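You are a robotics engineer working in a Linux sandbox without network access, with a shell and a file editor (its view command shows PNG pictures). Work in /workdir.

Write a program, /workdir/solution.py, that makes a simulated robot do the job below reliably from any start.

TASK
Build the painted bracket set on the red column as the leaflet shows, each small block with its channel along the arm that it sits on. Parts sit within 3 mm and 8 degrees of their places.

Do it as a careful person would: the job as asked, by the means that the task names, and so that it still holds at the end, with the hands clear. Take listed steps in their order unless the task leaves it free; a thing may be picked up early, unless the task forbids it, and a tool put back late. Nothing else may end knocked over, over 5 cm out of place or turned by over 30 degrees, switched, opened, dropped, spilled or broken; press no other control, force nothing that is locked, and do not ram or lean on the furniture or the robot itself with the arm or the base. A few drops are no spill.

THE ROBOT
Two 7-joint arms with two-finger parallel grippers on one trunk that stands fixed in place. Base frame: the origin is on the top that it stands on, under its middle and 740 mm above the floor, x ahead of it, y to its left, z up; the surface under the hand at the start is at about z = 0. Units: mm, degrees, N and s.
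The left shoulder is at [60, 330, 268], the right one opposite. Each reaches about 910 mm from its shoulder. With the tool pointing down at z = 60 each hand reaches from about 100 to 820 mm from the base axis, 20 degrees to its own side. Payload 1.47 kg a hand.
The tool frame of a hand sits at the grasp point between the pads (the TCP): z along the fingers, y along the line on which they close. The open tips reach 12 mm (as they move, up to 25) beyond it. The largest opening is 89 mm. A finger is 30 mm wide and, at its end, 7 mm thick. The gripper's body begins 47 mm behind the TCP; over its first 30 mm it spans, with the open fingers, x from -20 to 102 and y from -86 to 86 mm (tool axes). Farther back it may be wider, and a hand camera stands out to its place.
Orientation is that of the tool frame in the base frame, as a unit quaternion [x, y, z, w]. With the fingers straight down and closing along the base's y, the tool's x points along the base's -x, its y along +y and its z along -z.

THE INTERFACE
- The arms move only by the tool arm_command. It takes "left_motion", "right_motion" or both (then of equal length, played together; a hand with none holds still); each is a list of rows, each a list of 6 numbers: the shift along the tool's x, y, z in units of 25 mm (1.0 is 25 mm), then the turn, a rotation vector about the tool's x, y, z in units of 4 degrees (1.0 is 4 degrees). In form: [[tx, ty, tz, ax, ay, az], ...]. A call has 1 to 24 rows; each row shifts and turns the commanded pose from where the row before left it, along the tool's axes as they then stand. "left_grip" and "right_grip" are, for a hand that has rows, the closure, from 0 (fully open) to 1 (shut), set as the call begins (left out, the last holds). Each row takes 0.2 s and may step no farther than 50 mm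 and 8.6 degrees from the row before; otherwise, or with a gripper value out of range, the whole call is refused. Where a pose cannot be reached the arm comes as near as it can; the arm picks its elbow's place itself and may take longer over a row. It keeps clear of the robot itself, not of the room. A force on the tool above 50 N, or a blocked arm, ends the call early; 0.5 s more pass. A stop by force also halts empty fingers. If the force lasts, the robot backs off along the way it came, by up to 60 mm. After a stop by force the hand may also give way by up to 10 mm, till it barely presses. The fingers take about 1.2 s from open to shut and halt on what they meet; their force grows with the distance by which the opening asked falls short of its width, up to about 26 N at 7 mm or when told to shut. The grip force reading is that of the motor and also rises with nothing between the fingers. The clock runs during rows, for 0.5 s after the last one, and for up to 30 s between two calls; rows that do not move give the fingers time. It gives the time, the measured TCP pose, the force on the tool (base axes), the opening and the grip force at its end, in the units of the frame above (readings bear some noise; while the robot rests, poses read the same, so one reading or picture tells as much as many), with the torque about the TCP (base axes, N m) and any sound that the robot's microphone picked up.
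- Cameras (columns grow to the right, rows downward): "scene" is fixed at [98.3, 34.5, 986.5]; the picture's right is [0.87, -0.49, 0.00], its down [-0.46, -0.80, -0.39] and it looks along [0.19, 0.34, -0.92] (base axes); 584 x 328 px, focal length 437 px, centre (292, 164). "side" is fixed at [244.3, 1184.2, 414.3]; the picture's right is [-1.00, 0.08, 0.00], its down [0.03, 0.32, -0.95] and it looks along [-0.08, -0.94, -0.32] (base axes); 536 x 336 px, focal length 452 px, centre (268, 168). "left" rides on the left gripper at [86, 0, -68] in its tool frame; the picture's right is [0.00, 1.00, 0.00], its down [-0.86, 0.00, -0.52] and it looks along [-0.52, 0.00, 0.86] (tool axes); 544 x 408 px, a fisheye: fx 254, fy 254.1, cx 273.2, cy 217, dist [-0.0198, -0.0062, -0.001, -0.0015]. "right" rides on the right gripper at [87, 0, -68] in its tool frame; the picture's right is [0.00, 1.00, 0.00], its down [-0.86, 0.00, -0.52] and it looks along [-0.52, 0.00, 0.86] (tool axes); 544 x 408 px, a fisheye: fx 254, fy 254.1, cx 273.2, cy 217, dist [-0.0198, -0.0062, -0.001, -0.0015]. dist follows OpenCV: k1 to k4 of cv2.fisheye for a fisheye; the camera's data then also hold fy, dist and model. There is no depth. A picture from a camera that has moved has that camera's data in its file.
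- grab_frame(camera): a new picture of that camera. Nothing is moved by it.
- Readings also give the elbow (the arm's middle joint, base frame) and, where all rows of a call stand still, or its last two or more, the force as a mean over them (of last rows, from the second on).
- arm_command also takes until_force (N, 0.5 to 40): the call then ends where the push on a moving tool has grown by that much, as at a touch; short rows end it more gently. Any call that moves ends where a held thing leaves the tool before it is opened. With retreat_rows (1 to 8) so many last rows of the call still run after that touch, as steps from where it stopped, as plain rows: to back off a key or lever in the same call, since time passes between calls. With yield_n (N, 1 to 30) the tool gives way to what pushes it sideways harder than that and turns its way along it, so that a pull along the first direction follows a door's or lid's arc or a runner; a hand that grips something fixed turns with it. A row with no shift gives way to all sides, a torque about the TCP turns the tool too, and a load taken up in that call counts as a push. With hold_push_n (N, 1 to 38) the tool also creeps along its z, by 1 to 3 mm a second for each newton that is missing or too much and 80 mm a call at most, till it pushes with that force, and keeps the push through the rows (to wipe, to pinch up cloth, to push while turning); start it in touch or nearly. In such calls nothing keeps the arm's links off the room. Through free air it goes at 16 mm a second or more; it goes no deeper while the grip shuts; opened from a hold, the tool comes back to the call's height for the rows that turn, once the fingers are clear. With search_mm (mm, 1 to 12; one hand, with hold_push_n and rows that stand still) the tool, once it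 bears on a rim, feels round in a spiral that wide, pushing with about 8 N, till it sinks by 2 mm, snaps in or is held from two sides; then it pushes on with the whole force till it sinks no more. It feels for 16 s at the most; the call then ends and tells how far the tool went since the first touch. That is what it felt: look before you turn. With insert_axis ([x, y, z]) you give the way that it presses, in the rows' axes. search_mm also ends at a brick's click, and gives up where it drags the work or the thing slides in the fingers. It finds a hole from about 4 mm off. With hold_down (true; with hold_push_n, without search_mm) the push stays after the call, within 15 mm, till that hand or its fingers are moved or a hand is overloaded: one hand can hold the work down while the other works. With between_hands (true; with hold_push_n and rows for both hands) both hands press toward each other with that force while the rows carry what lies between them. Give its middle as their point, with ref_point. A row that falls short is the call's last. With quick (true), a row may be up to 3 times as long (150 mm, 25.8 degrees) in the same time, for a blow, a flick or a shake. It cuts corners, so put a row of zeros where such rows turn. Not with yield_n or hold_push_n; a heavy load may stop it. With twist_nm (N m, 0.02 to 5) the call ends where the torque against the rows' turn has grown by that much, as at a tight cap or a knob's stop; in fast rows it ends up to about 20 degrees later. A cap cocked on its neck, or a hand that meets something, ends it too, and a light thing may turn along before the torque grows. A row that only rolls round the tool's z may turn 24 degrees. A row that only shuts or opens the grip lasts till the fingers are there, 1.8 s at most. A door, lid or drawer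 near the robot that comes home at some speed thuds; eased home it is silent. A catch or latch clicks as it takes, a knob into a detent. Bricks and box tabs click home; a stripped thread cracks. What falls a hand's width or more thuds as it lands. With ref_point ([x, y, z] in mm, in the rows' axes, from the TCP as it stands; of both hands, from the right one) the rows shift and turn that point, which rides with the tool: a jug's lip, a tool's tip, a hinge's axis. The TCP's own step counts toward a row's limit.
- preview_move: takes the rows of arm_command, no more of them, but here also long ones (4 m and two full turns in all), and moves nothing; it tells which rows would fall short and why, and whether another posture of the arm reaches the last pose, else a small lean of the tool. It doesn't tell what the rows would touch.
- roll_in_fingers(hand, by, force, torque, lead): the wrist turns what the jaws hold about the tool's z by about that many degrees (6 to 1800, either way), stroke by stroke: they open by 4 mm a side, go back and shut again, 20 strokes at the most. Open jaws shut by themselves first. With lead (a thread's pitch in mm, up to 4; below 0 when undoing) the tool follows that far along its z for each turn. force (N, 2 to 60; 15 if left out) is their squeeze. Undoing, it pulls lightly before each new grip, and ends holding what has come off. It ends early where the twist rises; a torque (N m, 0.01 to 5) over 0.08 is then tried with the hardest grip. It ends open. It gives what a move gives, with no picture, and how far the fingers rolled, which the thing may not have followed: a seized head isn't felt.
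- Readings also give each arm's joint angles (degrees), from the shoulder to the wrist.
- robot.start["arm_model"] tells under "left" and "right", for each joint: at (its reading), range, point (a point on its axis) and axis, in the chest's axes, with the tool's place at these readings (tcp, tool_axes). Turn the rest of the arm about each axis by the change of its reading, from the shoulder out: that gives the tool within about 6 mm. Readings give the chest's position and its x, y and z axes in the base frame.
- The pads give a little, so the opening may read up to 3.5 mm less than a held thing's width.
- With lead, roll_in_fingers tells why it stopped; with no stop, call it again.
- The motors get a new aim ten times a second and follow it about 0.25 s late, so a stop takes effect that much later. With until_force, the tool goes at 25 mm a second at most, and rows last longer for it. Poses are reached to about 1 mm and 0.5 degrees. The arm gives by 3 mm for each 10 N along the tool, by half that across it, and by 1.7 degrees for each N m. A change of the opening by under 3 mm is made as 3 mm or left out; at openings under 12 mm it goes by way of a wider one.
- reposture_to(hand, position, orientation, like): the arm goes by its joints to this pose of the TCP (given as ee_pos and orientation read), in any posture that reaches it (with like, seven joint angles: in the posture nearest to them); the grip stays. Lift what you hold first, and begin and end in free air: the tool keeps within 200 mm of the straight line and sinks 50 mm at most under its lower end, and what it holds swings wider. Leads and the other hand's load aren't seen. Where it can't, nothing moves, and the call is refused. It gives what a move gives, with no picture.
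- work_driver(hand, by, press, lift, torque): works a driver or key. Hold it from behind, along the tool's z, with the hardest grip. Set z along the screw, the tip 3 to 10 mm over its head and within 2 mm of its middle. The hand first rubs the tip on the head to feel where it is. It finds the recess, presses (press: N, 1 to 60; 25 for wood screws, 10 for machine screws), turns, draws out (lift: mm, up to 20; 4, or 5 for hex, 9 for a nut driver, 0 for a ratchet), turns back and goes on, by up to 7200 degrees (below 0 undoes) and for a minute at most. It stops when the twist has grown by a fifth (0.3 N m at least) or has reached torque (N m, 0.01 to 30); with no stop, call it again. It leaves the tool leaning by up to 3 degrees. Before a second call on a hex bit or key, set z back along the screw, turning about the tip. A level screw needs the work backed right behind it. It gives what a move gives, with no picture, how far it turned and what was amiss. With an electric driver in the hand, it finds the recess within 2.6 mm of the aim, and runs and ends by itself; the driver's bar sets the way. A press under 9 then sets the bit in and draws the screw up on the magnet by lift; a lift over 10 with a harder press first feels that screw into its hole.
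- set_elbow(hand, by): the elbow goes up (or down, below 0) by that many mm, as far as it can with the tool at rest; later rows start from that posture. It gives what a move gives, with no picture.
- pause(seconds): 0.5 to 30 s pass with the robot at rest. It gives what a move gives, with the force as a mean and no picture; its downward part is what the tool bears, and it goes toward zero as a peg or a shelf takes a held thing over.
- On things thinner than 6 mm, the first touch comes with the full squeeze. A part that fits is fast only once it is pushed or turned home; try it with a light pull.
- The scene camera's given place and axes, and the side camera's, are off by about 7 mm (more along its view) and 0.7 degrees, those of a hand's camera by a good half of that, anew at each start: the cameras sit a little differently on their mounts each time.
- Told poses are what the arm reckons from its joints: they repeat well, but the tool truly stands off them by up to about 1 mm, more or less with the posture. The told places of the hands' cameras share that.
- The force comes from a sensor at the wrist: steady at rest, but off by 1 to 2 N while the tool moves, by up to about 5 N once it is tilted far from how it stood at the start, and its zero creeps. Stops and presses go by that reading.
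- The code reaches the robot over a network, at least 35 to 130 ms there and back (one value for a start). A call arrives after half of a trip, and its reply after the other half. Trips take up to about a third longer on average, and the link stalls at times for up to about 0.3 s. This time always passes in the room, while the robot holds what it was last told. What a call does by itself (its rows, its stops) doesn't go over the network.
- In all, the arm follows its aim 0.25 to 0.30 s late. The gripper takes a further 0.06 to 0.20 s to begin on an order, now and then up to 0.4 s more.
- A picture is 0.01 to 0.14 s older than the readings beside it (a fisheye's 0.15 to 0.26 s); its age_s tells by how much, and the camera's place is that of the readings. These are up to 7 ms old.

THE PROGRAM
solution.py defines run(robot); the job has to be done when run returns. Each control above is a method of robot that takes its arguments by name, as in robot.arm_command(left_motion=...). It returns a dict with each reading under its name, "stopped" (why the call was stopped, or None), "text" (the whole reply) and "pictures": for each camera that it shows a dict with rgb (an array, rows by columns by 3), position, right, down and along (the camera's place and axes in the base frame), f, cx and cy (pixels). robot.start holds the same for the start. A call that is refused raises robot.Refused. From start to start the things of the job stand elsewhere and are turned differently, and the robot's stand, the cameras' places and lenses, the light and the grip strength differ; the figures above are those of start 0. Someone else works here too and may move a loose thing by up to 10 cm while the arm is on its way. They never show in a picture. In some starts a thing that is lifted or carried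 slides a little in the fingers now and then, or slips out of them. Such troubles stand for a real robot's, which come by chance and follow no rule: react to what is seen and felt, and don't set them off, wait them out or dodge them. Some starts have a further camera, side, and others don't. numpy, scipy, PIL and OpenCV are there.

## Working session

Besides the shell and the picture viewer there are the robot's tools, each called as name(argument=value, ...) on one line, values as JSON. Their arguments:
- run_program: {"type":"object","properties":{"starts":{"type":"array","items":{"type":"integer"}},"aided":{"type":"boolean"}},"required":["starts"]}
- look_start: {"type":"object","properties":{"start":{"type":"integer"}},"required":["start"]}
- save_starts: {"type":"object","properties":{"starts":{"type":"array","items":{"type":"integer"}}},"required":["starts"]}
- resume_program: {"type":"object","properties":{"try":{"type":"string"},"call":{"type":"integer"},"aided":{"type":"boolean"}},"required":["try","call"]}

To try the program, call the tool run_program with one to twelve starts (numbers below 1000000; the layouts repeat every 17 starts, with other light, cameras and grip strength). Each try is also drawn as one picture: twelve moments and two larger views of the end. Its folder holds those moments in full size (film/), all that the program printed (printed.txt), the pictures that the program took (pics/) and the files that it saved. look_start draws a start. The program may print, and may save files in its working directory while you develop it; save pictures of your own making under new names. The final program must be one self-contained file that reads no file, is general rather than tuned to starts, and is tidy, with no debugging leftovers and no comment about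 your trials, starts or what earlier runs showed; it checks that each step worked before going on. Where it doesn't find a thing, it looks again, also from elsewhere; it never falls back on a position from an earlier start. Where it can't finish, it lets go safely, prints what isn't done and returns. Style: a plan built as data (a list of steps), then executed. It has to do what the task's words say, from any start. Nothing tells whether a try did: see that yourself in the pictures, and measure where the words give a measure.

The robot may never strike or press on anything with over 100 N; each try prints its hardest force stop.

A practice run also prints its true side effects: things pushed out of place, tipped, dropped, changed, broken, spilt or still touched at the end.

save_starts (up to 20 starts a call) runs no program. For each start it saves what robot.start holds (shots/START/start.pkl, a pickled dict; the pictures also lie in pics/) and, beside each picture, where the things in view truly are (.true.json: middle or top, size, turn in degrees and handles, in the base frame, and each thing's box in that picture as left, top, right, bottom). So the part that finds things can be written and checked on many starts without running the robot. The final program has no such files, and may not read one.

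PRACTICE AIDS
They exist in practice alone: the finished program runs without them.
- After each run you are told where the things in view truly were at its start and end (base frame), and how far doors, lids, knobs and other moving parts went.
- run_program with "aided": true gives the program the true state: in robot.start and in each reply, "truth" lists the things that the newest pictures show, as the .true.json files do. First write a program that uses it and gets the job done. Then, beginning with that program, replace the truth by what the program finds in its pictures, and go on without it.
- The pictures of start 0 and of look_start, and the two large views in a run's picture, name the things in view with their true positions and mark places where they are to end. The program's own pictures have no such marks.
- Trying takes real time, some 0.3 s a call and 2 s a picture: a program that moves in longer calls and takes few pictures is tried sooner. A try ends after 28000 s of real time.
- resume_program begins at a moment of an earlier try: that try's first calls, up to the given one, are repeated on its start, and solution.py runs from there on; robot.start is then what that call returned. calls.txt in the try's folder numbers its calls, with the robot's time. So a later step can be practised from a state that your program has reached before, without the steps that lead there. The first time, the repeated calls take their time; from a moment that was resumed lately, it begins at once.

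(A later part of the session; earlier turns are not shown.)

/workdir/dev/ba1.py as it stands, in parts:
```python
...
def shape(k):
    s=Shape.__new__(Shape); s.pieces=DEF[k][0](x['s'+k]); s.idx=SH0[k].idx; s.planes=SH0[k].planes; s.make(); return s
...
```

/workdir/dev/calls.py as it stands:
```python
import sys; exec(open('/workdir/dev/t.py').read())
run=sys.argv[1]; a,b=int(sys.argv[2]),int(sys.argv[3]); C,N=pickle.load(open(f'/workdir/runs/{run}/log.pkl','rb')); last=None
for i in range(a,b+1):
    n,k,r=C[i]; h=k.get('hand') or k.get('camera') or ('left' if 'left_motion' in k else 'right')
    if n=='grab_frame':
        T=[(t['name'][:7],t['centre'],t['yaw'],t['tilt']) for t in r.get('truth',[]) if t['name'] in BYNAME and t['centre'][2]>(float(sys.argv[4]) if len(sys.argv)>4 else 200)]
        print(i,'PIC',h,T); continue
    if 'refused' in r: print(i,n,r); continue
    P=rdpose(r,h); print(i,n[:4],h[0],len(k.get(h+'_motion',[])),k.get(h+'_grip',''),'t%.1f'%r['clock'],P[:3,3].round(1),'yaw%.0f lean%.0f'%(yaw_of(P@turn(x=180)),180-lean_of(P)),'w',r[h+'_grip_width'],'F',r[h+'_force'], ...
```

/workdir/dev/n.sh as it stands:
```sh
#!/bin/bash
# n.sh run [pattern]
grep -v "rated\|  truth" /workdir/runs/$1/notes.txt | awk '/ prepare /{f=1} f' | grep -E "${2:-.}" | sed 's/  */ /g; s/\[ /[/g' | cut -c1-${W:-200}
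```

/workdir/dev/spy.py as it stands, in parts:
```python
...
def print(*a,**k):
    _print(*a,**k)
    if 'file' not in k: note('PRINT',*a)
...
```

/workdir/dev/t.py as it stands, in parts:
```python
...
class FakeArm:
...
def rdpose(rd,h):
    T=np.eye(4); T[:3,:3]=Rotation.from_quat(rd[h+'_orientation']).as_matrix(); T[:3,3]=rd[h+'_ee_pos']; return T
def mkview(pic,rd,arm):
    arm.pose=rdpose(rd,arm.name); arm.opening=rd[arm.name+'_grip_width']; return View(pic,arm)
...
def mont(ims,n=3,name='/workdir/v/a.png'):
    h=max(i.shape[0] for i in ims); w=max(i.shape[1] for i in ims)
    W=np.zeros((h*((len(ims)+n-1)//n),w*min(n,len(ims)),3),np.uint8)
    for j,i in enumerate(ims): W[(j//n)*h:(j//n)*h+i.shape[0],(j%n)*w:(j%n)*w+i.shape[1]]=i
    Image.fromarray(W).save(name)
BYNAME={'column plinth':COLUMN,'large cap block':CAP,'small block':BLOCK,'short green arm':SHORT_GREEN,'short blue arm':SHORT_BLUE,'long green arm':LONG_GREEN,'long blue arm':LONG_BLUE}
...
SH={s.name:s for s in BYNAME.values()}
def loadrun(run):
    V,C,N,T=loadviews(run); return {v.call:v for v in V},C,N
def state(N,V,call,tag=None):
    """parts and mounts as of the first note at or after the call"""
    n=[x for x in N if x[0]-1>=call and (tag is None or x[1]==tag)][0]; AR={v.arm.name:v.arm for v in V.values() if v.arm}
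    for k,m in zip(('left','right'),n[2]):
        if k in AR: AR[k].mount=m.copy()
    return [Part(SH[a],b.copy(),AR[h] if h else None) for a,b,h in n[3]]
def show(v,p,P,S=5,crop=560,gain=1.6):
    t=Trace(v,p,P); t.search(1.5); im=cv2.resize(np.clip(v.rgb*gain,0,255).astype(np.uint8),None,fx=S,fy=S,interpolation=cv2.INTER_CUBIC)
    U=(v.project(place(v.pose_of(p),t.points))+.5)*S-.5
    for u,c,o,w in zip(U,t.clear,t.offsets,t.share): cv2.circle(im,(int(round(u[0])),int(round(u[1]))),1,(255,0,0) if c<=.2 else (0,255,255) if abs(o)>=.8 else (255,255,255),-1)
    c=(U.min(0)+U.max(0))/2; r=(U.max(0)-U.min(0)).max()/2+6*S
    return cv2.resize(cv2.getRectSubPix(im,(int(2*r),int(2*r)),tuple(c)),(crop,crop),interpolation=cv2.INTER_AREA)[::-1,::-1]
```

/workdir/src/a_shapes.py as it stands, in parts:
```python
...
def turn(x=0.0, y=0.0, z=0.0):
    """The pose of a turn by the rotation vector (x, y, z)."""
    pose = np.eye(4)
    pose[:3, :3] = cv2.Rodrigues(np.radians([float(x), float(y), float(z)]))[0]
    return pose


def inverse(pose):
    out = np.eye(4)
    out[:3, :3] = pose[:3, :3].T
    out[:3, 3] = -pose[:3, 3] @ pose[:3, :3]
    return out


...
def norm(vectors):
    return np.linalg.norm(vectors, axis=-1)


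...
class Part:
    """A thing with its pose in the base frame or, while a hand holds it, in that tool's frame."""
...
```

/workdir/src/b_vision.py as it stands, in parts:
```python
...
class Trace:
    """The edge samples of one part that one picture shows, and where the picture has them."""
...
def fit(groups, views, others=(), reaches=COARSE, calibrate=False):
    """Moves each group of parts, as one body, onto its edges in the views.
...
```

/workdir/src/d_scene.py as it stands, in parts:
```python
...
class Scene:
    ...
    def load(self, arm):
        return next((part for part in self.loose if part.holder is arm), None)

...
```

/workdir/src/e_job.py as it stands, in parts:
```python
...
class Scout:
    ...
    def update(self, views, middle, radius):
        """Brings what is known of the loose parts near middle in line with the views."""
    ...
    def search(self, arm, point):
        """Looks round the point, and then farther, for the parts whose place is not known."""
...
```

```bash
cd /workdir && W=200 dev/n.sh 018_start55 | awk '/===== long green/{f=1} f' | grep -v confirm | head -26; python3 dev/calls.py 018_start55 531 556 100 | cut -c1-260
```

```text
[438 t604] ===== long green arm left 3.00 True [235.6 365.7 -0.06] [183.26 12.59 41.61 -7.77 9.16 -139.59]
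[451 t620] gripped 17.80 [-0.07 -0.57 -0.09 0.08 -0.26 0.03]
[455 t624] hold 0.78 0.85 steady [0.05 -0.37 0.24 0.01 -0.12 0.05]
[455 t624] true held [-0.09 -0.3 0.49] tilt 0 mine 0.19
[464 t637] hold 0.84 0.91 steady [0.58 -0.01 0.19 -0.04 0.37 0.05]
[464 t637] true held [0.41 0.31 -0.19] tilt 0 mine 0.34
[464 t637] column 0.95 [0.01 -0.46 -0.1 -0.02 -0.04 -0.07]
[464 t637] guides [0.67 0.81]
[467 t642] down [0 0] [0.51 -0.22 0.9 -0.07 -0.16 0.07] [-1.20 0.70 3.40] None
[476 t650] after 0.91 0.91 [0.29 -0.12 0.74 -0.43 0.25 0.14] to column [-0.51 -0.82 0.73 0.59 0.36 0.14]
[476 t650] ===== long blue arm left 1.60 True [480.64 212.13 0.32] [428.47 -12.1 48.34 0.04 -0.03 105.71]
[489 t669] gripped 17.80 [0.76 0.62 0.09 -0.03 0.19 -0.3 ]
[493 t673] hold 0.38 0.52 SLID [-0.01 0.71 3.84 0.47 -0.86 0.25]
[493 t673] true held [-0.01 -0.08 -4.15] tilt 1 mine 0.95
[502 t687] hold 0.65 0.94 SLID [-1.49 -0.03 -5.8 0.1 -1.12 -0.09]
[502 t687] true held [1.35 -0.36 2.41] tilt 1 mine 1.07
[502 t687] column 0.88 [0.11 0.42 -0.05 0.04 -0. -0.02]
[502 t687] guides [0.8 0.9 0.82]
[505 t694] down [0 0] [1.1 0.03 27.56 0.01 -0.6 -0.19] [-0.10 -0.50 0.80] stopped in row 11 (left h
[508 t700] down [0.80 0] [-0.5 -0.07 27.96 -0. 0.2 -0.07] [-0.30 0.00 -0.30] stopped in row 11 (left h
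[510 t707] down [-0.80 0] [1.8 0.23 2.86 0.01 -0.03 0.04] [-0.20 0.10 1.40] stopped in row 22 (left h
[515 t717] down [0 0.70] [0.4 -1.07 8.66 -0.23 0.31 -0.07] [0.10 -0.10 0.80] stopped in row 21 (left h
[517 t724] down [0 -0.70] [0.8 0.93 8.56 0.24 -0.14 0.15] [-0.40 -0.10 0.80] stopped in row 21 (left h
[524 t732] hold 0.60 0.94 SLID [-0.78 0.07 -2.41 0.15 -2.29 -0.15]
[524 t732] true held [1.53 -0.58 2.77] tilt 1 mine 1.87
[524 t732] column 0.67 [-0.45 0.6 -0.63 -0.06 -0.01 -0.21]
531 arm_ l 4  t744.1 [350.4  83.4 259. ] yaw-179 lean5 w 17.8 F [0.1, 0.2, -0.4] 
532 arm_ l 21  t746.7 [350.5  83.7 246.9] yaw-178 lean5 w 17.8 F [-0.2, -0.4, 0.5] stopped in row 10 (left hand): the force on the tool changed
533 arm_ l 4  t748.2 [352.9  84.  258.9] yaw-178 lean4 w 17.8 F [-0.1, -0.1, -0.5] 
534 arm_ l 3  t749.5 [352.7  84.  258.2] yaw-178 lean4 w 17.8 F [-0.1, -0.2, -0.5] 
535 arm_ l 3  t750.8 [353.3  83.2 258.3] yaw-178 lean4 w 17.8 F [-0.1, -0.3, -0.4] 
536 arm_ l 3  t752.1 [353.9  84.  258.9] yaw-178 lean4 w 17.8 F [-0.1, -0.3, -0.6] 
537 arm_ l 21  t757.1 [353.1  84.2 221.8] yaw-178 lean4 w 17.8 F [0.5, -0.3, 1.1] stopped in row 21 (left hand): the force on the tool changed
538 arm_ l 6  t759.0 [350.6  83.1 258.7] yaw-178 lean5 w 17.8 F [-0.1, -0.3, -0.6] 
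539 arm_ l 3  t760.3 [350.5  83.  257.9] yaw-178 lean5 w 17.8 F [-0.1, -0.4, -0.8] 
540 arm_ l 3  t761.6 [351.6  83.  258.5] yaw-178 lean5 w 17.8 F [-0.2, 0.0, -0.5] 
541 arm_ l 3  t762.9 [351.1  83.6 258.2] yaw-178 lean5 w 17.8 F [-0.1, 0.0, -0.5] 
542 arm_ l 21  t765.5 [350.9  83.6 245.9] yaw-178 lean4 w 17.8 F [0.1, -0.4, 0.4] stopped in row 10 (left hand): the force on the tool changed
543 arm_ l 4  t767.0 [350.7  84.5 258.6] yaw-178 lean4 w 17.8 F [0.0, -0.2, -0.7] 
544 arm_ l 3  t768.3 [350.9  84.3 258.2] yaw-178 lean4 w 17.8 F [0.0, -0.1, -0.6] 
545 arm_ l 21  t771.0 [351.3  84.6 245.4] yaw-178 lean4 w 17.8 F [0.2, -0.7, 0.9] stopped in row 10 (left hand): the force on the tool changed
546 arm_ l 4  t772.5 [352.3  83.  258.8] yaw-178 lean4 w 17.8 F [0.0, -0.2, -0.7] 
547 arm_ l 3  t773.8 [352.1  83.2 258.6] yaw-178 lean4 w 17.8 F [0.1, -0.4, -0.6] 
548 arm_ l 3  t775.1 [352.4  82.9 257.9] yaw-178 lean4 w 17.8 F [-0.1, -0.1, -0.2] 
549 arm_ l 3  t776.5 [352.1  83.1 258.6] yaw-178 lean4 w 17.8 F [-0.1, -0.5, -0.8] 
550 arm_ l 21  t781.5 [352.5  83.2 220.3] yaw-178 lean4 w 17.8 F [-0.4, -0.1, 0.9] stopped in row 21 (left hand): the force on the tool changed
551 arm_ l 7  t783.7 [352.6  84.6 258.8] yaw-178 lean4 w 17.8 F [-0.1, -0.2, -0.5] 
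552 arm_ l 21  t788.6 [350.5  84.6 216.1] yaw-178 lean5 w 17.8 F [-0.2, -0.3, -0.3] 
553 arm_ l 1 0.6853932584269663 t789.9 [350.5  84.6 216.2] yaw-178 lean4 w 28.3 F [-0.3, -0.3, 0.4] 
554 arm_ l 3  t791.2 [352.   85.  226.1] yaw-178 lean4 w 28.3 F [-0.3, -0.1, 0.1] 
555 arm_ l 3  t792.5 [354.3  85.3 261.4] yaw-178 lean4 w 28.3 F [-0.4, -0.4, -0.5] 
556 arm_ l 3  t794.6 [414.1  86.2 265.8] yaw-178 lean4 w 28.3 F [-0.2, -0.1, 0.2] 
```

View /workdir/runs/018_start55/film.png

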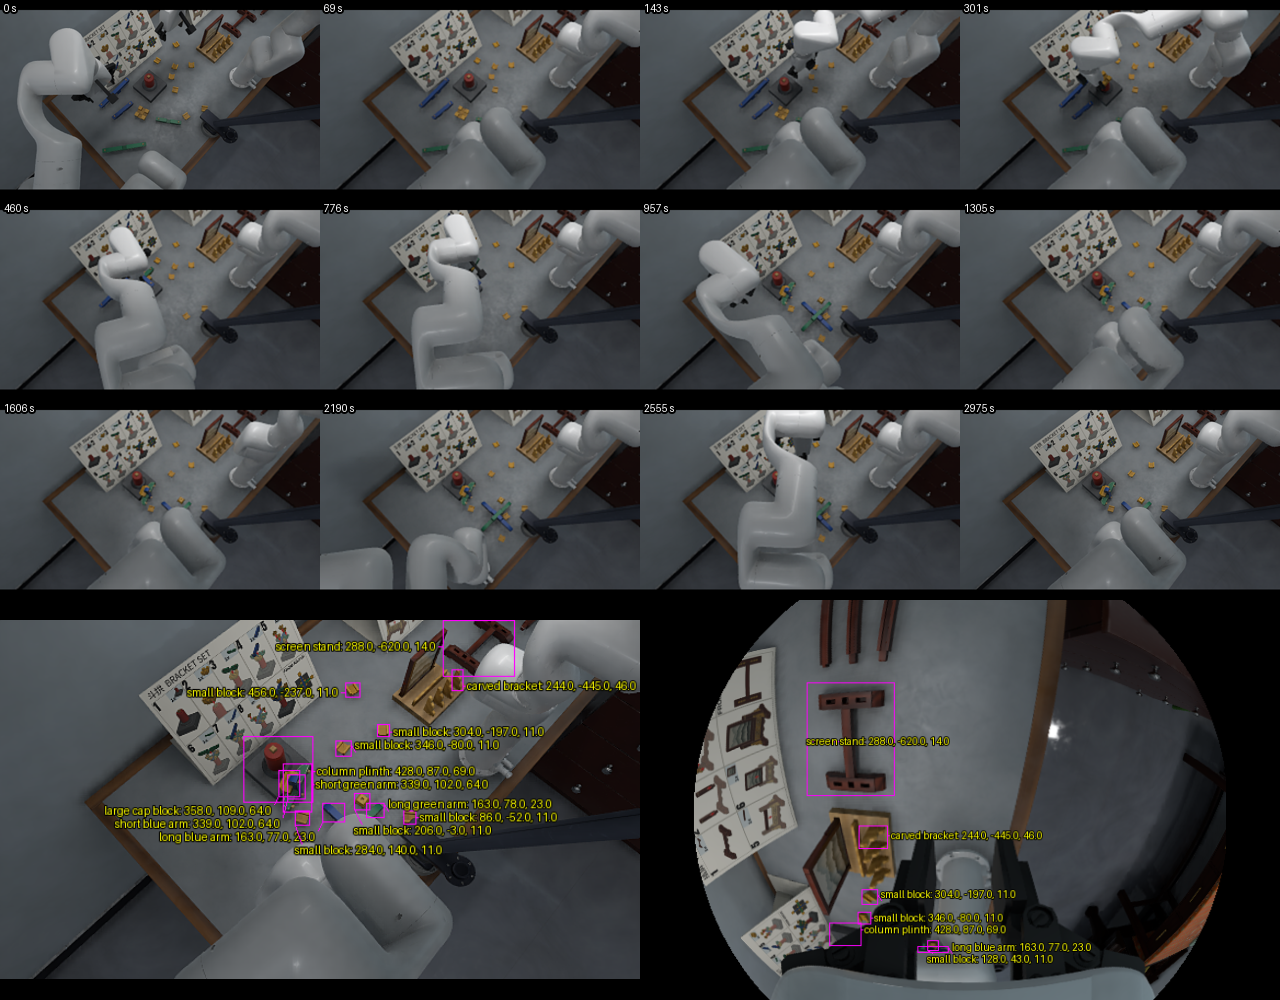

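```bash
cd /workdir && python3 dev/calls.py 018_start55 502 530 -1 | grep -v "arm_ l 3 " | sed "s/('small b', \[[0-9., -]*11.0\], [0-9.-]*, 0),//g" | cut -c1-520; python3 dev/calls.py 018_start55 556 566 -1 | grep PIC | sed "s/('small b', \[[0-9., -]*11.0\], [0-9.-]*, 0),//g" | cut -c1-600; python3 - <<'EOF'
import pickle
C,N=pickle.load(open('/workdir/runs/018_start55/log.pkl','rb'))
for i in (505,510,537,550,551,552,553,554): print(i,[l for l in C[i][2]['text'].split('\n') if not l.startswith(('clock','left_','right_','chest','left joints','right joints'))], C[i][2]['left_moment'],[(t['name'][:7],t['centre'],t['yaw'],t['tilt']) for t in C[i][2].get('truth',[]) if 'colu' in t['name'] or 'long' in t['name']])
EOF
```

```text
502 PIC left [('column ', [380.0, 85.0, 69.0], -178.0, 0), ('large c', [380.0, 84.0, 143.0], 2.0, 0), ('short g', [380.0, 84.0, 163.0], 92.0, 0), ('short b', [380.0, 84.0, 163.0], -178.0, 0), ('small b', [330.0, 82.0, 183.0], 2.0, 0),  ('small b', [378.0, 134.0, 183.0], 92.0, 0),  ('long gr', [380.0, 84.0, 195.0], -88.0, 0), ('long bl', [380.0, 84.0, 261.0], -178.0, 1), ('small b', [382.0, 34.0, 183.0], 92.0, 0), ('small b', [429.0, 86.0, 183.0], -178.0, 0),  ('small b', [128.0, 43.0, 11.0], -101.0, 0)]
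505 arm_ l 22  t694.2 [352.6  82.9 246.8] yaw-178 lean1 w 17.8 F [-0.1, -0.5, 0.8] stopped in row 11 (left hand): the force on the tool changed
506 arm_ l 4  t695.7 [349.7  83.2 260.2] yaw-178 lean3 w 17.8 F [-0.1, -0.1, -0.6] 
508 arm_ l 22  t699.8 [351.   82.8 247.2] yaw-178 lean2 w 17.8 F [-0.3, 0.0, -0.3] stopped in row 11 (left hand): the force on the tool changed
509 arm_ l 4  t701.3 [352.6  82.8 260.3] yaw-178 lean2 w 17.8 F [0.0, -0.3, -0.4] 
510 arm_ l 22  t706.6 [353.3  83.1 222.1] yaw-178 lean2 w 17.8 F [-0.2, 0.1, 1.4] stopped in row 22 (left hand): the force on the tool changed
511 arm_ l 7  t708.7 [351.7  83.1 259.9] yaw-178 lean2 w 17.8 F [-0.3, 0.2, -0.6] 
515 arm_ l 22  t717.4 [351.9  81.8 227.9] yaw-178 lean2 w 17.8 F [0.1, -0.1, 0.8] stopped in row 21 (left hand): the force on the tool changed
516 arm_ l 6  t719.5 [351.6  83.4 259.8] yaw-178 lean2 w 17.8 F [-0.4, -0.3, -0.5] 
517 arm_ l 22  t724.3 [352.3  83.8 227.8] yaw-178 lean2 w 17.8 F [-0.4, -0.1, 0.8] stopped in row 21 (left hand): the force on the tool changed
518 arm_ l 10  t727.0 [350.9  83.5 281.3] yaw-178 lean2 w 17.8 F [-0.2, -0.2, -0.4] 
520 arm_ l 1  t729.2 [353.1  23.4 286.5] yaw-178 lean2 w 17.8 F [0.0, -0.1, -0.6] 
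521 PIC left [('column ', [380.0, 85.0, 69.0], -178.0, 0), ('large c', [379.0, 84.0, 143.0], 2.0, 0), ('short g', [379.0, 85.0, 163.0], 92.0, 0), ('short b', [379.0, 84.0, 163.0], -179.0, 0), ('small b', [329.0, 83.0, 183.0], 2.0, 0),  ('small b', [377.0, 135.0, 183.0], 92.0, 0),  ('long gr', [379.0, 85.0, 195.0], -88.0, 0), ('long bl', [380.0, 24.0, 261.0], -178.0, 1), ('small b', [381.0, 34.0, 183.0], 92.0, 0), ('small b', [429.0, 85.0, 183.0], -178.0, 0),  ('small b', [128.0, 43.0, 11.0], -101.0, 0)]
523 arm_ l 1  t731.6 [351.4  83.2 281.2] yaw-178 lean2 w 17.8 F [-0.3, -0.2, -0.7] 
524 PIC left [('column ', [380.0, 85.0, 69.0], -178.0, 0), ('large c', [379.0, 84.0, 143.0], 2.0, 0), ('short g', [379.0, 85.0, 163.0], 92.0, 0), ('short b', [379.0, 84.0, 163.0], -179.0, 0), ('small b', [329.0, 83.0, 183.0], 2.0, 0),  ('small b', [377.0, 135.0, 183.0], 92.0, 0),  ('long gr', [379.0, 85.0, 195.0], -88.0, 0), ('long bl', [378.0, 84.0, 256.0], -178.0, 1), ('small b', [381.0, 34.0, 183.0], 92.0, 0), ('small b', [429.0, 85.0, 183.0], -178.0, 0),  ('small b', [128.0, 43.0, 11.0], -101.0, 0)]
530 arm_ l 21  t742.6 [352.3  83.8 246.1] yaw-179 lean4 w 17.8 F [-0.1, -0.3, -0.7] stopped in row 9 (left hand): the force on the tool changed 
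558 PIC left [('column ', [428.0, 87.0, 69.0], -179.0, 0), ('large c', [423.0, 87.0, 148.0], 1.0, 16), ('short g', [417.0, 87.0, 167.0], 91.0, 18), ('short b', [416.0, 87.0, 168.0], -179.0, 21),     ('long gr', [372.0, 86.0, 186.0], -88.0, 21), ('long bl', [370.0, 85.0, 192.0], -178.0, 19),  ('small b', [455.0, 88.0, 205.0], -179.0, 21),  ('small b', [128.0, 43.0, 11.0], -101.0, 0)]
561 PIC left [('column ', [428.0, 87.0, 69.0], -179.0, 0), ('large c', [423.0, 87.0, 148.0], 1.0, 18), ('short g', [416.0, 87.0, 167.0], 91.0, 21), ('short b', [414.0, 87.0, 170.0], -179.0, 24),     ('long gr', [367.0, 85.0, 183.0], -89.0, 25), ('long bl', [364.0, 85.0, 189.0], -179.0, 23),  ('small b', [451.0, 88.0, 208.0], -179.0, 24),  ('small b', [128.0, 43.0, 11.0], -101.0, 0)]
505 ["stopped in row 11 (left hand): the force on the tool changed by as much as was asked; the commanded pose now lies on the row's line, as far along as the tool got"] [-0.04, -0.03, -0.03] [('column ', [380.0, 85.0, 69.0], -178.0, 0), ('long gr', [381.0, 84.0, 196.0], -88.0, 1), ('long bl', [380.0, 84.0, 221.0], -178.0, 1)]
510 ["stopped in row 22 (left hand): the force on the tool changed by as much as was asked; the commanded pose now lies on the row's line, as far along as the tool got"] [0.02, -0.16, 0.0] [('column ', [380.0, 85.0, 69.0], -178.0, 0), ('long gr', [380.0, 84.0, 196.0], -88.0, 1), ('long bl', [381.0, 84.0, 196.0], -178.0, 1)]
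537 ["stopped in row 21 (left hand): the force on the tool changed by as much as was asked; the commanded pose now lies on the row's line, as far along as the tool got"] [0.02, -0.14, -0.02] [('column ', [380.0, 85.0, 69.0], -178.0, 0), ('long gr', [379.0, 85.0, 196.0], -88.0, 0), ('long bl', [379.0, 85.0, 196.0], -178.0, 2)]
550 ["stopped in row 21 (left hand): the force on the tool changed by as much as was asked; the commanded pose now lies on the row's line, as far along as the tool got"] [0.04, -0.07, -0.01] [('column ', [380.0, 85.0, 69.0], -178.0, 0), ('long gr', [379.0, 84.0, 196.0], -88.0, 0), ('long bl', [379.0, 84.0, 196.0], -178.0, 0)]
551 [] [0.04, 0.0, -0.01] [('column ', [380.0, 85.0, 69.0], -178.0, 0), ('long gr', [379.0, 85.0, 195.0], -88.0, 0), ('long bl', [379.0, 85.0, 234.0], -178.0, 1)]
552 ['heard: thud, thud, thud'] [0.05, -0.02, -0.01] [('column ', [428.0, 87.0, 69.0], -179.0, 0), ('long gr', [381.0, 86.0, 191.0], -89.0, 13), ('long bl', [379.0, 85.0, 198.0], -178.0, 13)]
553 [] [0.05, -0.03, -0.02] [('column ', [428.0, 87.0, 69.0], -179.0, 0), ('long gr', [377.0, 86.0, 189.0], -88.0, 16), ('long bl', [376.0, 85.0, 195.0], -178.0, 14)]
554 [] [0.02, -0.03, -0.02] [('column ', [428.0, 87.0, 69.0], -179.0, 0), ('long gr', [377.0, 86.0, 189.0], -88.0, 14), ('long bl', [377.0, 86.0, 195.0], -178.0, 12)]
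```

```bash
cd /workdir && cat > dev/moved.py <<'EOF'
import sys; exec(open('/workdir/dev/t.py').read())
for run in sys.argv[1:]:
    C,N=pickle.load(open(f'/workdir/runs/{run}/log.pkl','rb')); last={}; rd={}
    for i,(n,k,r) in enumerate(C):
        rd.update(r)
        for t in r.get('truth') or []:
            if t['name']=='small block' or (t['centre'][2]>60 and t['name']!='column plinth'): 
                if t['name']!='small block': last.pop(t['name'],None)
                continue
            c=np.array(t['centre'])
            if t['name'] in last and norm(c[:2]-last[t['name']][1][:2])>3 and t['name'] in BYNAME:
                h=min(('left','right'),key=lambda h:norm(np.array(rd[h+'_ee_pos'])-c))
                if rd[h+'_grip_width']>20 or t['name']=='column plinth': print(run,t['name'],'calls',last[t['name']][0],i,'t',rd['clock'],last[t['name']][1],c,t['yaw'],'tool',rd[h+'_ee_pos'],n)
            last[t['name']]=(i,c)
EOF
python3 dev/moved.py 018_start5{1,2,3,4,5,6,7,8,9} 018_start6{0,1,2} | cut -c1-220 | awk '{c[$1]++} c[$1]<6'
```

```text
018_start55 column plinth calls 91 92 t 139.2 [377.  54.  69.] [380.  85.  69.] -178.0 tool [377.7, 54.1, 189.1] arm_command
018_start55 column plinth calls 551 552 t 788.6 [380.  85.  69.] [428.  87.  69.] -179.0 tool [350.5, 84.6, 216.1] arm_command
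018_start59 short blue arm calls 217 218 t 311.6 [428. 171.  17.] [406. 121.  17.] 5.0 tool [393.3, 227.8, 86.5] arm_command
018_start59 short blue arm calls 218 219 t 312.4 [406. 121.  17.] [403. 112.  17.] 4.0 tool [393.4, 227.5, 87.0] arm_command
```

```bash
cd /workdir && python3 dev/calls.py 018_start53 806 814 300 | cut -c1-200; W=330 dev/n.sh 018_start53 "text" | sed -n 1,4p; echo; W=190 dev/n.sh 018_start56 | awk '/===== upper block 2/{f=1} f' | grep -v "confirm\|true held\|guides\|gripped" | head -50
```

```text
806 arm_ l 1  t1038.7 [354.4 -35.8 278.3] yaw166 lean12 w 30.0 F [0.1, 0.0, -0.7] 
807 PIC left []
808 arm_ l 3  t1040.0 [295.8 -20.8 273.4] yaw166 lean12 w 30.0 F [0.4, 0.3, -0.9] 
809 arm_ l 1  t1040.8 [296.1 -20.9 273.2] yaw166 lean12 w 30.0 F [0.2, 0.0, -0.6] 
810 PIC left []
811 arm_ l 3  t1042.7 [294.7 -23.  260.8] yaw166 lean12 w 30.0 F [-2.5, -5.0, 11.2] 
812 arm_ l 1 1.0 t1043.5 [294.8 -23.1 260.6] yaw166 lean12 w 30.0 F [-2.6, -4.6, 10.8] 
813 arm_ l 2  t1044.6 [296.3 -19.5 263.3] yaw166 lean12 w 30.0 F [-0.3, -1.0, 1.7] 
814 arm_ l 1 1.0 t1045.4 [296.3 -19.5 263.3] yaw166 lean12 w 30.0 F [0.0, -0.9, 2.0] 

[537 t679] ===== upper block 2 left 2.30 True [296.69 -121.98 0.43] [510.15 -62.34 28.4 -0.03 -0.02 -149.32]
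[554 t700] hold 0.70 0.77 steady [-0.88 0.43 0.05 0.15 0.02 -0. ]
[555 t703] text arm_command [heard: thud stopped in row 6 (left hand): the held thing left the tool; the commanded pose is now the measured one]
[555 t703] PRINT Setback at the upper block 2: the left arm did not arrive: stopped in row 6 (left hand): the held thing left the tool; the commanded pose is now the measured one
[576 t724] ===== upper block 2 left 4.00 True [441.37 29.22 -0.49] [485.72 -38.24 27.48 -0.02 0. -100.07]
[586 t739] PRINT Setback at the upper block 2: the small block is no longer in its place
[606 t759] ===== upper block 2 left 5.30 True [444.33 31.74 -0.21] [485.71 -38.39 30.45 11.87 -1.81 -98.67]
[616 t774] PRINT Setback at the upper block 2: the small block is no longer in its place
[636 t794] ===== upper block 2 left 5.80 True [444.66 31.43 0.01] [486.19 -38.4 30.66 11.88 -1.72 81.77]
[646 t806] PRINT Setback at the upper block 2: the small block is no longer in its place
[666 t831] ===== upper block 2 right 5.30 True [444.64 29.3 0.07] [526.5 43.05 28.05 -0. 0. -90.21]
[682 t858] PRINT Setback at the upper block 2: the small block is no longer in its place
[702 t879] ===== upper block 2 right 5.80 True [442.5 30.46 -0.32] [525.73 43.3 27.65 0. 0.02 90.79]
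[712 t890] PRINT Setback at the upper block 2: the small block is no longer in its place
[732 t915] ===== upper block 2 left 7.10 True [442.44 30.51 -0.52] [485.77 -38.05 27.46 -0.01 0. 80.68]
[748 t940] PRINT Setback at the upper block 2: the small block is no longer in its place
[768 t964] ===== upper block 2 left 7.30 True [442.36 32.22 -0.27] [483.14 -39.12 31.94 24.77 -3.37 82.22]
[785 t984] hold 0.43 0.67 SLID [-6.16 -0.07 1.99 -0. -12.19 -0.04]
[794 t993] hold 0.70 0.77 steady [0.4 0.11 0.11 0.12 -0.15 -0.08]
[794 t993] column 0.87 [0.29 0.38 -0.33 0.05 0.02 0.06]
[799 t1002] down [0 0] [0.09 0.19 -0.82 0.05 0.11 -0.12] [-0.30 -1.00 -0.10] None
[808 t1009] after 0.49 0.62 [1.85 0.62 6.72 -1.54 -4.3 -0.49] to column [0.33 -2.34 6.96 -4.15 2.15 -0.48]
[808 t1009] PRINT Setback at the upper block 2: the upper block 2 does not sit in its place
[828 t1033] UNKNOWN small block [375.00 112.00 221.00] 7.00 180 [211.00 232.00]
[828 t1033] ===== upper block 2 left 0.00 True [378.03 110.03 216.97] [384.56 -34.73 244.85 1.17 -4.42 -48.39]
[838 t1044] PRINT Setback at the upper block 2: the small block is no longer in its place
[1018 t1258] UNKNOWN small block [375.00 112.00 221.00] 7.00 180 [211.00 232.00]
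[1018 t1258] ===== upper block 2 right 0.00 True [503.97 -147.55 0.4 ] [480.14 22.35 28.37 -0.03 0.02 -64.34]
[1035 t1281] hold 0.71 0.78 steady [-0.05 -0.52 -0.07 -0.09 0.52 -0.22]
[1044 t1292] hold 0.73 0.80 steady [-0.44 0.77 -0.16 0.13 -0.21 -0.15]
[1044 t1292] column 0.78 [-0.28 0.8 0.29 0.02 -0.02 -0.07]
[1049 t1301] down [0 0] [0.24 0.34 1.61 -0. -0.15 0. ] [0.60 -1.60 4.30] None
[1058 t1308] after 0.53 0.53 [0.86 0.43 -0.21 0.86 0.09 -0.31] to column [0.21 -1.54 0.25 -0.08 -0.77 -0.15]
[1058 t1308] ===== upper block 3 left 0.20 True [147.27 -125.2 -1.23] [463.39 -79.13 26.74 -0.02 -0.04 25.4 ]
[1074 t1332] PRINT Setback at the upper block 3: the small block is no longer in its place
[1255 t1552] UNKNOWN large cap block [364.00 196.00 147.00] 7.00 11 [124.00 169.00]
[1255 t1552] UNKNOWN short green arm [365.00 191.00 166.00] 97.00 11 [138.00 195.00]
[1255 t1552] UNKNOWN short blue arm [365.00 191.00 166.00] -173.00 11 [148.00 184.00]
[1255 t1552] UNKNOWN small block [379.00 86.00 204.00] 7.00 158 [188.00 219.00]
[1255 t1552] UNKNOWN small block [415.00 194.00 186.00] -173.00 11 [173.00 199.00]
[1255 t1552] UNKNOWN small block [377.00 109.00 214.00] -83.00 56 [196.00 233.00]
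[1255 t1552] UNKNOWN long green arm [366.00 184.00 198.00] -83.00 11 [156.00 240.00]
[1255 t1552] UNKNOWN long blue arm [366.00 185.00 198.00] -173.00 11 [175.00 222.00]
[1255 t1552] UNKNOWN small block [372.00 139.00 176.00] 97.00 11 [163.00 189.00]
[1255 t1552] UNKNOWN small block [356.00 267.00 241.00] 97.00 11 [228.00 254.00]
[1255 t1552] UNKNOWN small block [360.00 236.00 195.00] 97.00 11 [182.00 209.00]
[1255 t1552] UNKNOWN small block [316.00 181.00 186.00] -173.00 11 [173.00 199.00]
[1255 t1552] ===== upper block 3 left 4.60 True [72.58 -65.59 -0.29] [399.94 -87.75 30.37 -6.7 9.96 33.91]
[1277 t1584] hold 0.90 0.97 steady [-0.52 -0.21 0.21 -0.03 -0.14 -0.09]
[1286 t1594] hold 0.92 0.99 steady [0.04 0.21 0.26 0.09 0.16 0.07]
```

```bash
cd /workdir && cat dev/slides.py; python3 dev/slides.py 018_start5{1,2,3,4,5,6,7,8,9} 018_start6{0,1,2} 2>&1 | cut -c1-200 | head -70
```

```text
exec(open('/workdir/dev/t.py').read())
import sys
for run in sys.argv[1:]:
    C,N=pickle.load(open(f'/workdir/runs/{run}/log.pkl','rb')); rd={}; cur=None; out=[]
    for i,(n,k,r) in enumerate(C):
        if 'refused' in r or n=='grab_frame': continue
        rd.update(r); held=None
        for h in ('left','right'):
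            if rd[h+'_grip_force']>12 and 10<rd[h+'_grip_width']<62:
                T=rdpose(rd,h); c=[t for t in rd['truth'] if t['name'] in BYNAME and norm(t['centre']-T[:3,3])<70 and abs(min(t['size'][:2])-rd[h+'_grip_width'])<3]
                if c:
                    t=min(c,key=lambda t:norm(t['centre']-T[:3,3])); held=(t['name'],place(inverse(T),t['centre']),t['tilt'],T[2,3],rd['clock'])
        if 'left the tool' in r['text']: print(run,i,'SLIP',n,cur and cur[0],'z',rd['left_ee_pos'][2],rd['right_ee_pos'][2],'since grip',cur and round(rd['clock']-t0,1))
        if held and cur and held[0]==cur[0]:
            if norm(held[1]-cur[1])>1.8 or abs(held[2]-cur[2])>1.5: print(run,i,n,held[0],'slide',held[1]-cur[1],'tilt',cur[2],held[2],'z',round(cur[3]),round(held[3]),'since grip',round(held[4]-t0,1),'UF' if 'until_force' in k else '')
        elif held: t0=held[4]
        cur=held
018_start51 166 SLIP reposture_to None z 200.2 350.2 since grip None
018_start51 246 arm_command short green arm slide [0.32 0.02 2.7 ] tilt 0 0 z 86 231 since grip 5.6 
018_start51 286 reposture_to short blue arm slide [-0.19  0.24  4.02] tilt 0 4 z 244 244 since grip 8.4 
018_start51 293 arm_command short blue arm slide [-0.33 -0.22  0.6 ] tilt 4 0 z 240 219 since grip 15.9 
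018_start51 488 reposture_to long green arm slide [-0.01  0.13 -0.35] tilt 1 4 z 288 288 since grip 7.2 
018_start51 489 reposture_to long green arm slide [0.1  0.31 0.41] tilt 4 1 z 288 288 since grip 8.8 
018_start51 537 arm_command long blue arm slide [-0.33 -0.    0.22] tilt 0 3 z 283 259 since grip 16.0 
018_start51 556 arm_command long blue arm slide [ 0.64 -0.72  3.13] tilt 2 6 z 281 286 since grip 47.8 
018_start52 166 reposture_to small block slide [-0.75  1.79 -0.6 ] tilt 0 0 z 265 266 since grip 8.2 
018_start52 399 reposture_to small block slide [-0.18 -0.66  0.23] tilt 0 3 z 242 241 since grip 6.7 
018_start52 400 reposture_to small block slide [ 0.55 -0.08  0.16] tilt 3 0 z 241 241 since grip 7.9 
018_start52 564 reposture_to long blue arm slide [ 1.9  -0.74  0.17] tilt 0 0 z 287 287 since grip 12.7 
018_start52 650 reposture_to small block slide [-0.21 -0.14 -0.1 ] tilt 0 2 z 279 280 since grip 6.8 
018_start52 651 reposture_to small block slide [0.61 0.27 0.63] tilt 2 0 z 280 280 since grip 8.1 
018_start52 737 reposture_to small block slide [ 0.11 -0.55  0.18] tilt 0 9 z 278 278 since grip 7.6 
018_start52 738 reposture_to small block slide [ 0.23 -0.21  0.43] tilt 9 1 z 278 278 since grip 10.0 
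018_start53 488 reposture_to long blue arm slide [ 0.48 -0.28  0.19] tilt 0 29 z 360 361 since grip 8.1 
018_start53 489 reposture_to long blue arm slide [ 0.9   0.92 -0.12] tilt 29 0 z 361 361 since grip 10.8 
018_start53 533 reposture_to small block slide [ 0.14  0.8  -0.07] tilt 0 2 z 278 278 since grip 7.4 
018_start53 534 reposture_to small block slide [-0.47  0.45 -0.17] tilt 2 0 z 278 278 since grip 8.9 
018_start53 580 reposture_to small block slide [-0.97 -0.23  0.59] tilt 1 3 z 277 277 since grip 12.5 
018_start53 587 arm_command small block slide [ 0.54 -0.12  0.33] tilt 3 0 z 272 252 since grip 19.1 
018_start53 803 reposture_to small block slide [ 0.92 -0.03 -0.42] tilt 0 7 z 278 278 since grip 7.7 
018_start53 804 reposture_to small block slide [-1.34 -0.33 -0.01] tilt 7 0 z 278 279 since grip 9.7 
018_start54 555 reposture_to small block slide [ 0.25 -0.44 -0.35] tilt 0 21 z 278 278 since grip 8.9 
018_start54 556 reposture_to small block slide [-0.27 -0.24  0.13] tilt 21 0 z 278 278 since grip 12.2 
018_start54 648 reposture_to small block slide [-0.84  0.01 -0.25] tilt 0 34 z 278 278 since grip 9.0 
018_start54 649 reposture_to small block slide [ 0.17 -0.02  0.65] tilt 34 0 z 278 278 since grip 12.1 
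018_start55 457 reposture_to long green arm slide [ 0.67  0.86 -0.05] tilt 0 2 z 252 253 since grip 8.4 
018_start55 458 reposture_to long green arm slide [-0.57 -0.53 -0.15] tilt 2 0 z 253 252 since grip 9.9 
018_start55 506 arm_command long blue arm slide [-0.5  -0.43  0.78] tilt 1 3 z 247 260 since grip 26.3 
018_start55 552 arm_command long blue arm slide [-1.6  -0.02 -6.9 ] tilt 1 13 z 259 216 since grip 4.9 UF
018_start56 187 reposture_to short green arm slide [ 0.1  -0.03  4.01] tilt 1 1 z 232 232 since grip 11.8 
018_start56 225 reposture_to short blue arm slide [-0.23 -0.4   1.56] tilt 0 2 z 244 244 since grip 7.5 
018_start56 232 arm_command short blue arm slide [ 0.26  0.49 -0.26] tilt 2 0 z 239 218 since grip 12.6 
018_start56 269 arm_command small block slide [ 0.48 -0.45 -0.79] tilt 1 4 z 237 233 since grip 13.9 
018_start56 272 arm_command small block slide [-0.44  0.48 -0.86] tilt 4 2 z 233 210 since grip 17.4 
018_start56 401 reposture_to small block slide [-0.15 -0.08 -0.17] tilt 0 9 z 276 276 since grip 7.7 
018_start56 402 reposture_to small block slide [-0.9  -0.01  0.07] tilt 9 0 z 276 276 since grip 9.5 
018_start56 555 SLIP arm_command small block z 276.6 350.0 since grip 6.0
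018_start56 787 reposture_to small block slide [ 0.19 -0.08  0.44] tilt 180 176 z 282 282 since grip 6.8 
018_start56 788 reposture_to small block slide [ 0.05 -0.23 -0.58] tilt 176 168 z 282 282 since grip 8.2 
018_start56 1279 reposture_to small block slide [0.35 0.33 0.46] tilt 0 3 z 278 279 since grip 7.6 
018_start56 1280 reposture_to small block slide [-0.2  -0.32 -0.43] tilt 3 0 z 279 278 since grip 9.0 
018_start56 1288 reposture_to small block slide [ 0.18  0.59 -0.33] tilt 0 8 z 300 300 since grip 16.5 
018_start56 1289 reposture_to small block slide [-0.51 -0.46  0.45] tilt 8 12 z 300 300 since grip 18.2 
018_start56 1306 SLIP reposture_to small block z 375.0 350.1 since grip 36.8
018_start57 317 arm_command small block slide [-0.22  0.4   0.42] tilt 0 2 z 232 212 since grip 17.7 
018_start57 610 reposture_to small block slide [ 0.23  0.58 -0.48] tilt 0 6 z 278 278 since grip 7.8 
018_start57 611 reposture_to small block slide [ 0.33 -0.03  0.39] tilt 6 0 z 278 278 since grip 9.8 
018_start57 648 reposture_to small block slide [ 0.03  0.12 -0.3 ] tilt 0 2 z 278 278 since grip 7.4 
018_start57 656 arm_command small block slide [ 0.5  -0.18 -0.32] tilt 3 1 z 272 249 since grip 15.9 
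018_start57 688 reposture_to small block slide [-0.31 -0.83 -1.16] tilt 0 3 z 277 278 since grip 9.0 
018_start58 136 reposture_to small block slide [-0.12  0.02 -0.24] tilt 0 11 z 160 160 since grip 9.5 
018_start58 137 reposture_to small block slide [0.25 0.93 0.19] tilt 11 0 z 160 160 since grip 11.1 
018_start58 261 reposture_to short green arm slide [-0.2   0.53 -0.19] tilt 0 28 z 237 236 since grip 8.9 
018_start58 262 reposture_to short green arm slide [ 0.58 -0.09 -0.22] tilt 28 0 z 236 236 since grip 11.8 
018_start58 377 reposture_to small block slide [ 0.26  0.35 -0.94] tilt 0 7 z 241 241 since grip 7.4 
018_start58 378 reposture_to small block slide [0.87 0.5  0.3 ] tilt 7 0 z 241 241 since grip 9.3 
018_start58 453 reposture_to small block slide [-1.53 -0.45  0.9 ] tilt 0 0 z 237 238 since grip 9.1 
018_start58 461 arm_command small block slide [ 0.06 -0.5   0.02] tilt 0 3 z 233 213 since grip 19.1 
018_start58 600 reposture_to small block slide [-0.44 -0.89  0.21] tilt 0 49 z 350 350 since grip 9.8 
018_start58 601 reposture_to small block slide [ 0.76 -0.23  0.11] tilt 49 0 z 350 350 since grip 13.2 
018_start58 638 reposture_to small block slide [-0.06 -0.33 -0.27] tilt 0 4 z 279 280 since grip 8.0 
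018_start58 639 reposture_to small block slide [ 0.51  0.27 -0.12] tilt 4 0 z 280 279 since grip 9.4 
018_start59 153 reposture_to large cap block slide [-3.7   0.55  2.41] tilt 0 0 z 267 268 since grip 8.7 
018_start59 154 reposture_to large cap block slide [-4.96 -0.4  -0.12] tilt 0 1 z 268 267 since grip 10.1 
018_start59 555 reposture_to long green arm slide [-0.05 -0.36  0.54] tilt 0 3 z 283 284 since grip 7.4 
018_start59 556 reposture_to long green arm slide [-0.53  0.14 -0.37] tilt 3 5 z 284 283 since grip 8.3 
018_start59 563 arm_command long green arm slide [-0.07  0.46 -0.27] tilt 5 1 z 243 223 since grip 15.5 
```

```bash
cd /workdir && cat > /tmp/h.py <<'EOF'
exec(open('/workdir/dev/t.py').read())
ims=[]
for run,call in [('018_start55',493),('018_start55',502),('018_start59',516),('018_start61',584),('018_start53',577),('018_start53',586)]:
    V,C,N=loadrun(run); g=max(x[0]-1 for x in N if x[1]=='gripped' and x[0]-1<call)
    P0=state(N,V,g,'gripped'); v=V[call]; rd={}
    for c in C[:g+1]: rd.update(c[2])
    T=rdpose(rd,v.arm.name); p=min(P0,key=lambda p:norm(p.middle-T[:3,3])-(0 if p.shape.colour=='gold' else 15)); p.pose=inverse(T)@p.pose; p.holder=v.arm
    ims.append(show(v,p,P0,S=3,crop=520,gain=1.8))
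mont(ims)
EOF
python3 /tmp/h.py
```

```text
(no output)
```

View /workdir/v/a.png

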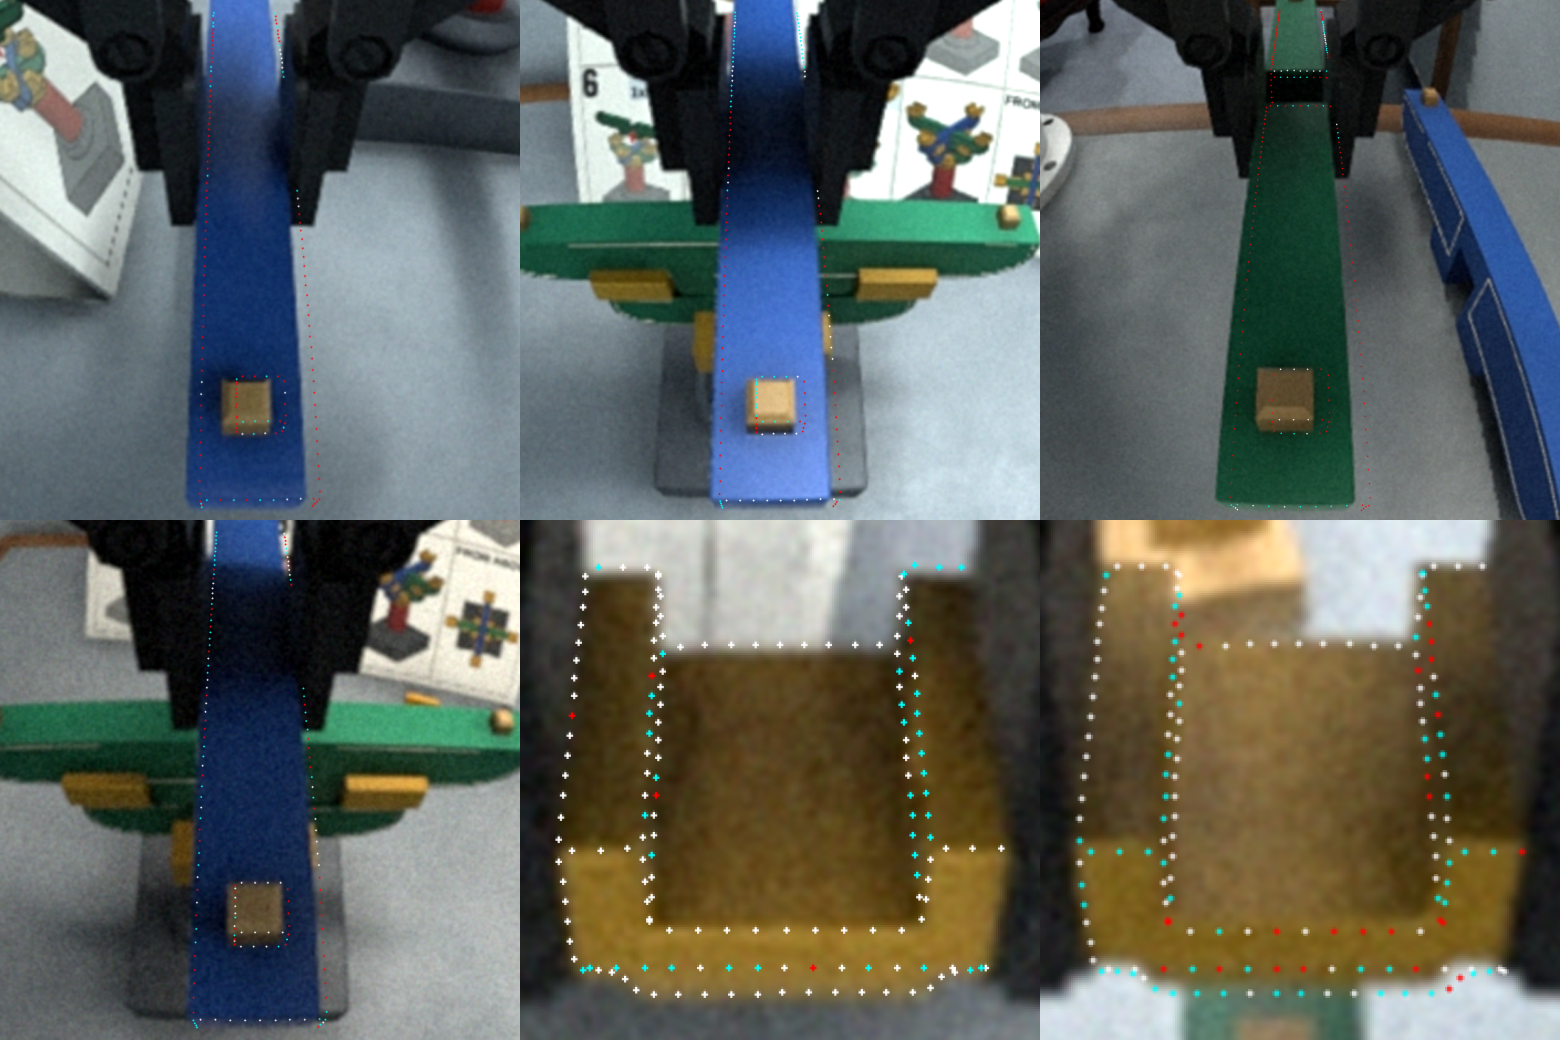

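```bash
cd /workdir && cat > dev/holds.py <<'EOF'
exec(open('/workdir/dev/t.py').read())
import sys,os
def collect(run):
    C,N=pickle.load(open(f'/workdir/runs/{run}/log.pkl','rb')); rd={}; RD=[]
    for c in C: rd={**rd,**{k:v for k,v in c[2].items() if k!='pictures'}}; RD.append(rd)
    out=[]
    for j,n in enumerate(N):
        if n[1]!='gripped' or n[0]>900: continue
        g=n[0]-1; h='left' if 'left_grip' in C[g][1] else 'right'; T=rdpose(RD[g],h)
        held=[x for x in N[j+1:] if x[1]=='hold']
        if not held: continue
        k=[i for i,p in enumerate(held[0][3]) if p[2]]
        if not k: continue
        name,pose,_=n[3][k[0]]; pics=[]
        for i in range(g+1,len(C)):
            if C[i][0]=='arm_command' and h+'_grip' in C[i][1] or 'until_force' in C[i][1]: break
            if C[i][0]=='grab_frame':
                ts=[t for t in RD[i]['truth'] if BYNAME.get(t['name']) is SH[name]]; Ti=rdpose(RD[i],h)
                t=min(ts,key=lambda t:norm(t['centre']-Ti[:3,3])) if ts else None
                pics.append((i,C[i][2]['pictures'][h],{k:v for k,v in RD[i].items() if k.startswith(h)},t))
        out.append(dict(run=run,call=g,hand=h,name=name,prior=inverse(T)@pose,mount=n[2][h=='right'],pics=pics[:3],others=[p for i,p in enumerate(n[3]) if i!=k[0]]))
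    return out
def getholds():
    H=pickle.load(open('/workdir/dev/holds.pkl','rb'))
    for h in H:
        A=FakeArm(h['hand']); A.mount=h['mount'].copy(); h['arm']=A; h['views']=[mkview(p,rd,A) for _,p,rd,_ in h['pics']]; h['shape']=SH[h['name']]
    return H
def clamped(pose):
    out=pose.copy(); axis=pose[:3,np.argmax(np.abs(pose[1,:3]))]; axis=axis*np.sign(axis[1])
    w=np.degrees(np.cross(axis,(0,1,0))); out=turn(*w)@pose; out[1,3]=0; return out
if __name__=='__main__' and len(sys.argv)>1 and sys.argv[1]=='make':
    pickle.dump([h for r in sys.argv[2:] for h in collect(r)],open('/workdir/dev/holds.pkl','wb'))
EOF
python3 dev/holds.py make 018_start5{1,2,3,4,5,6,7,8,9} 018_start6{0,1,2}; ls -la dev/holds.pkl
cat > /tmp/e1.py <<'EOF'
__name__='x'; exec(open('/workdir/dev/holds.py').read())
import inspect
H=[h for h in getholds() if h['run'][-2:] not in ('51','56','59')]
# signed offset toward the darker side, by contrast, for different gammas
for gamma in (1,1.6,2.2):
    R=[]; 
    for h in H[::2]:
        for v in h['views'][::2]:
            raw=v.data['rgb'].astype(np.float32); v.rgb=(raw/128)**gamma*128/gamma**0
            p=Part(h['shape'],clamped(h['prior']),h['arm']); fit([([p],(2,1,.3,.3,.2,.5))],[v],(),(6,4,3,2,1.5,1.5))
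            t=Trace(v,p,[]); t.search(2.0); g=raw.mean(2)
            s=lambda d:cv2.remap(g,(t.found+d*t.normals)[None,:,0].astype(np.float32),(t.found+d*t.normals)[None,:,1].astype(np.float32),1)[0]
            c=np.log((s(2)+5)/(s(-2)+5)); ok=(t.clear>.5)&(t.share>.3)
            R+=list(zip(np.abs(c)[ok],(-t.offsets*np.sign(c))[ok]))
    R=np.array(R); print(gamma,[(a,len(m),round(float(np.median(m)),2),round(float(np.median(np.abs(m))),2)) for a,b in [(0,.2),(.2,.4),(.4,.7),(.7,1),(1,1.4),(1.4,3)] for m in [R[(R[:,0]>a)&(R[:,0]<=b),1]]])
EOF
OMP_NUM_THREADS=1 python3 /tmp/e1.py
```

```text
-rw-r--r-- 1 agent agent 309826588 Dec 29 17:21 dev/holds.pkl
1 [(0, 2632, 0.04, 0.24), (0.2, 2855, 0.05, 0.24), (0.4, 3491, 0.07, 0.23), (0.7, 2150, 0.11, 0.23), (1, 1259, 0.16, 0.24), (1.4, 353, 0.29, 0.33)]
1.6 [(0, 2333, 0.01, 0.23), (0.2, 2526, -0.02, 0.23), (0.4, 3083, -0.04, 0.22), (0.7, 1938, -0.04, 0.21), (1, 1128, -0.01, 0.2), (1.4, 315, 0.11, 0.27)]
2.2 [(0, 2080, -0.02, 0.24), (0.2, 2191, -0.07, 0.25), (0.4, 2733, -0.13, 0.26), (0.7, 1649, -0.16, 0.26), (1, 908, -0.11, 0.23), (1.4, 240, -0.06, 0.24)]
```

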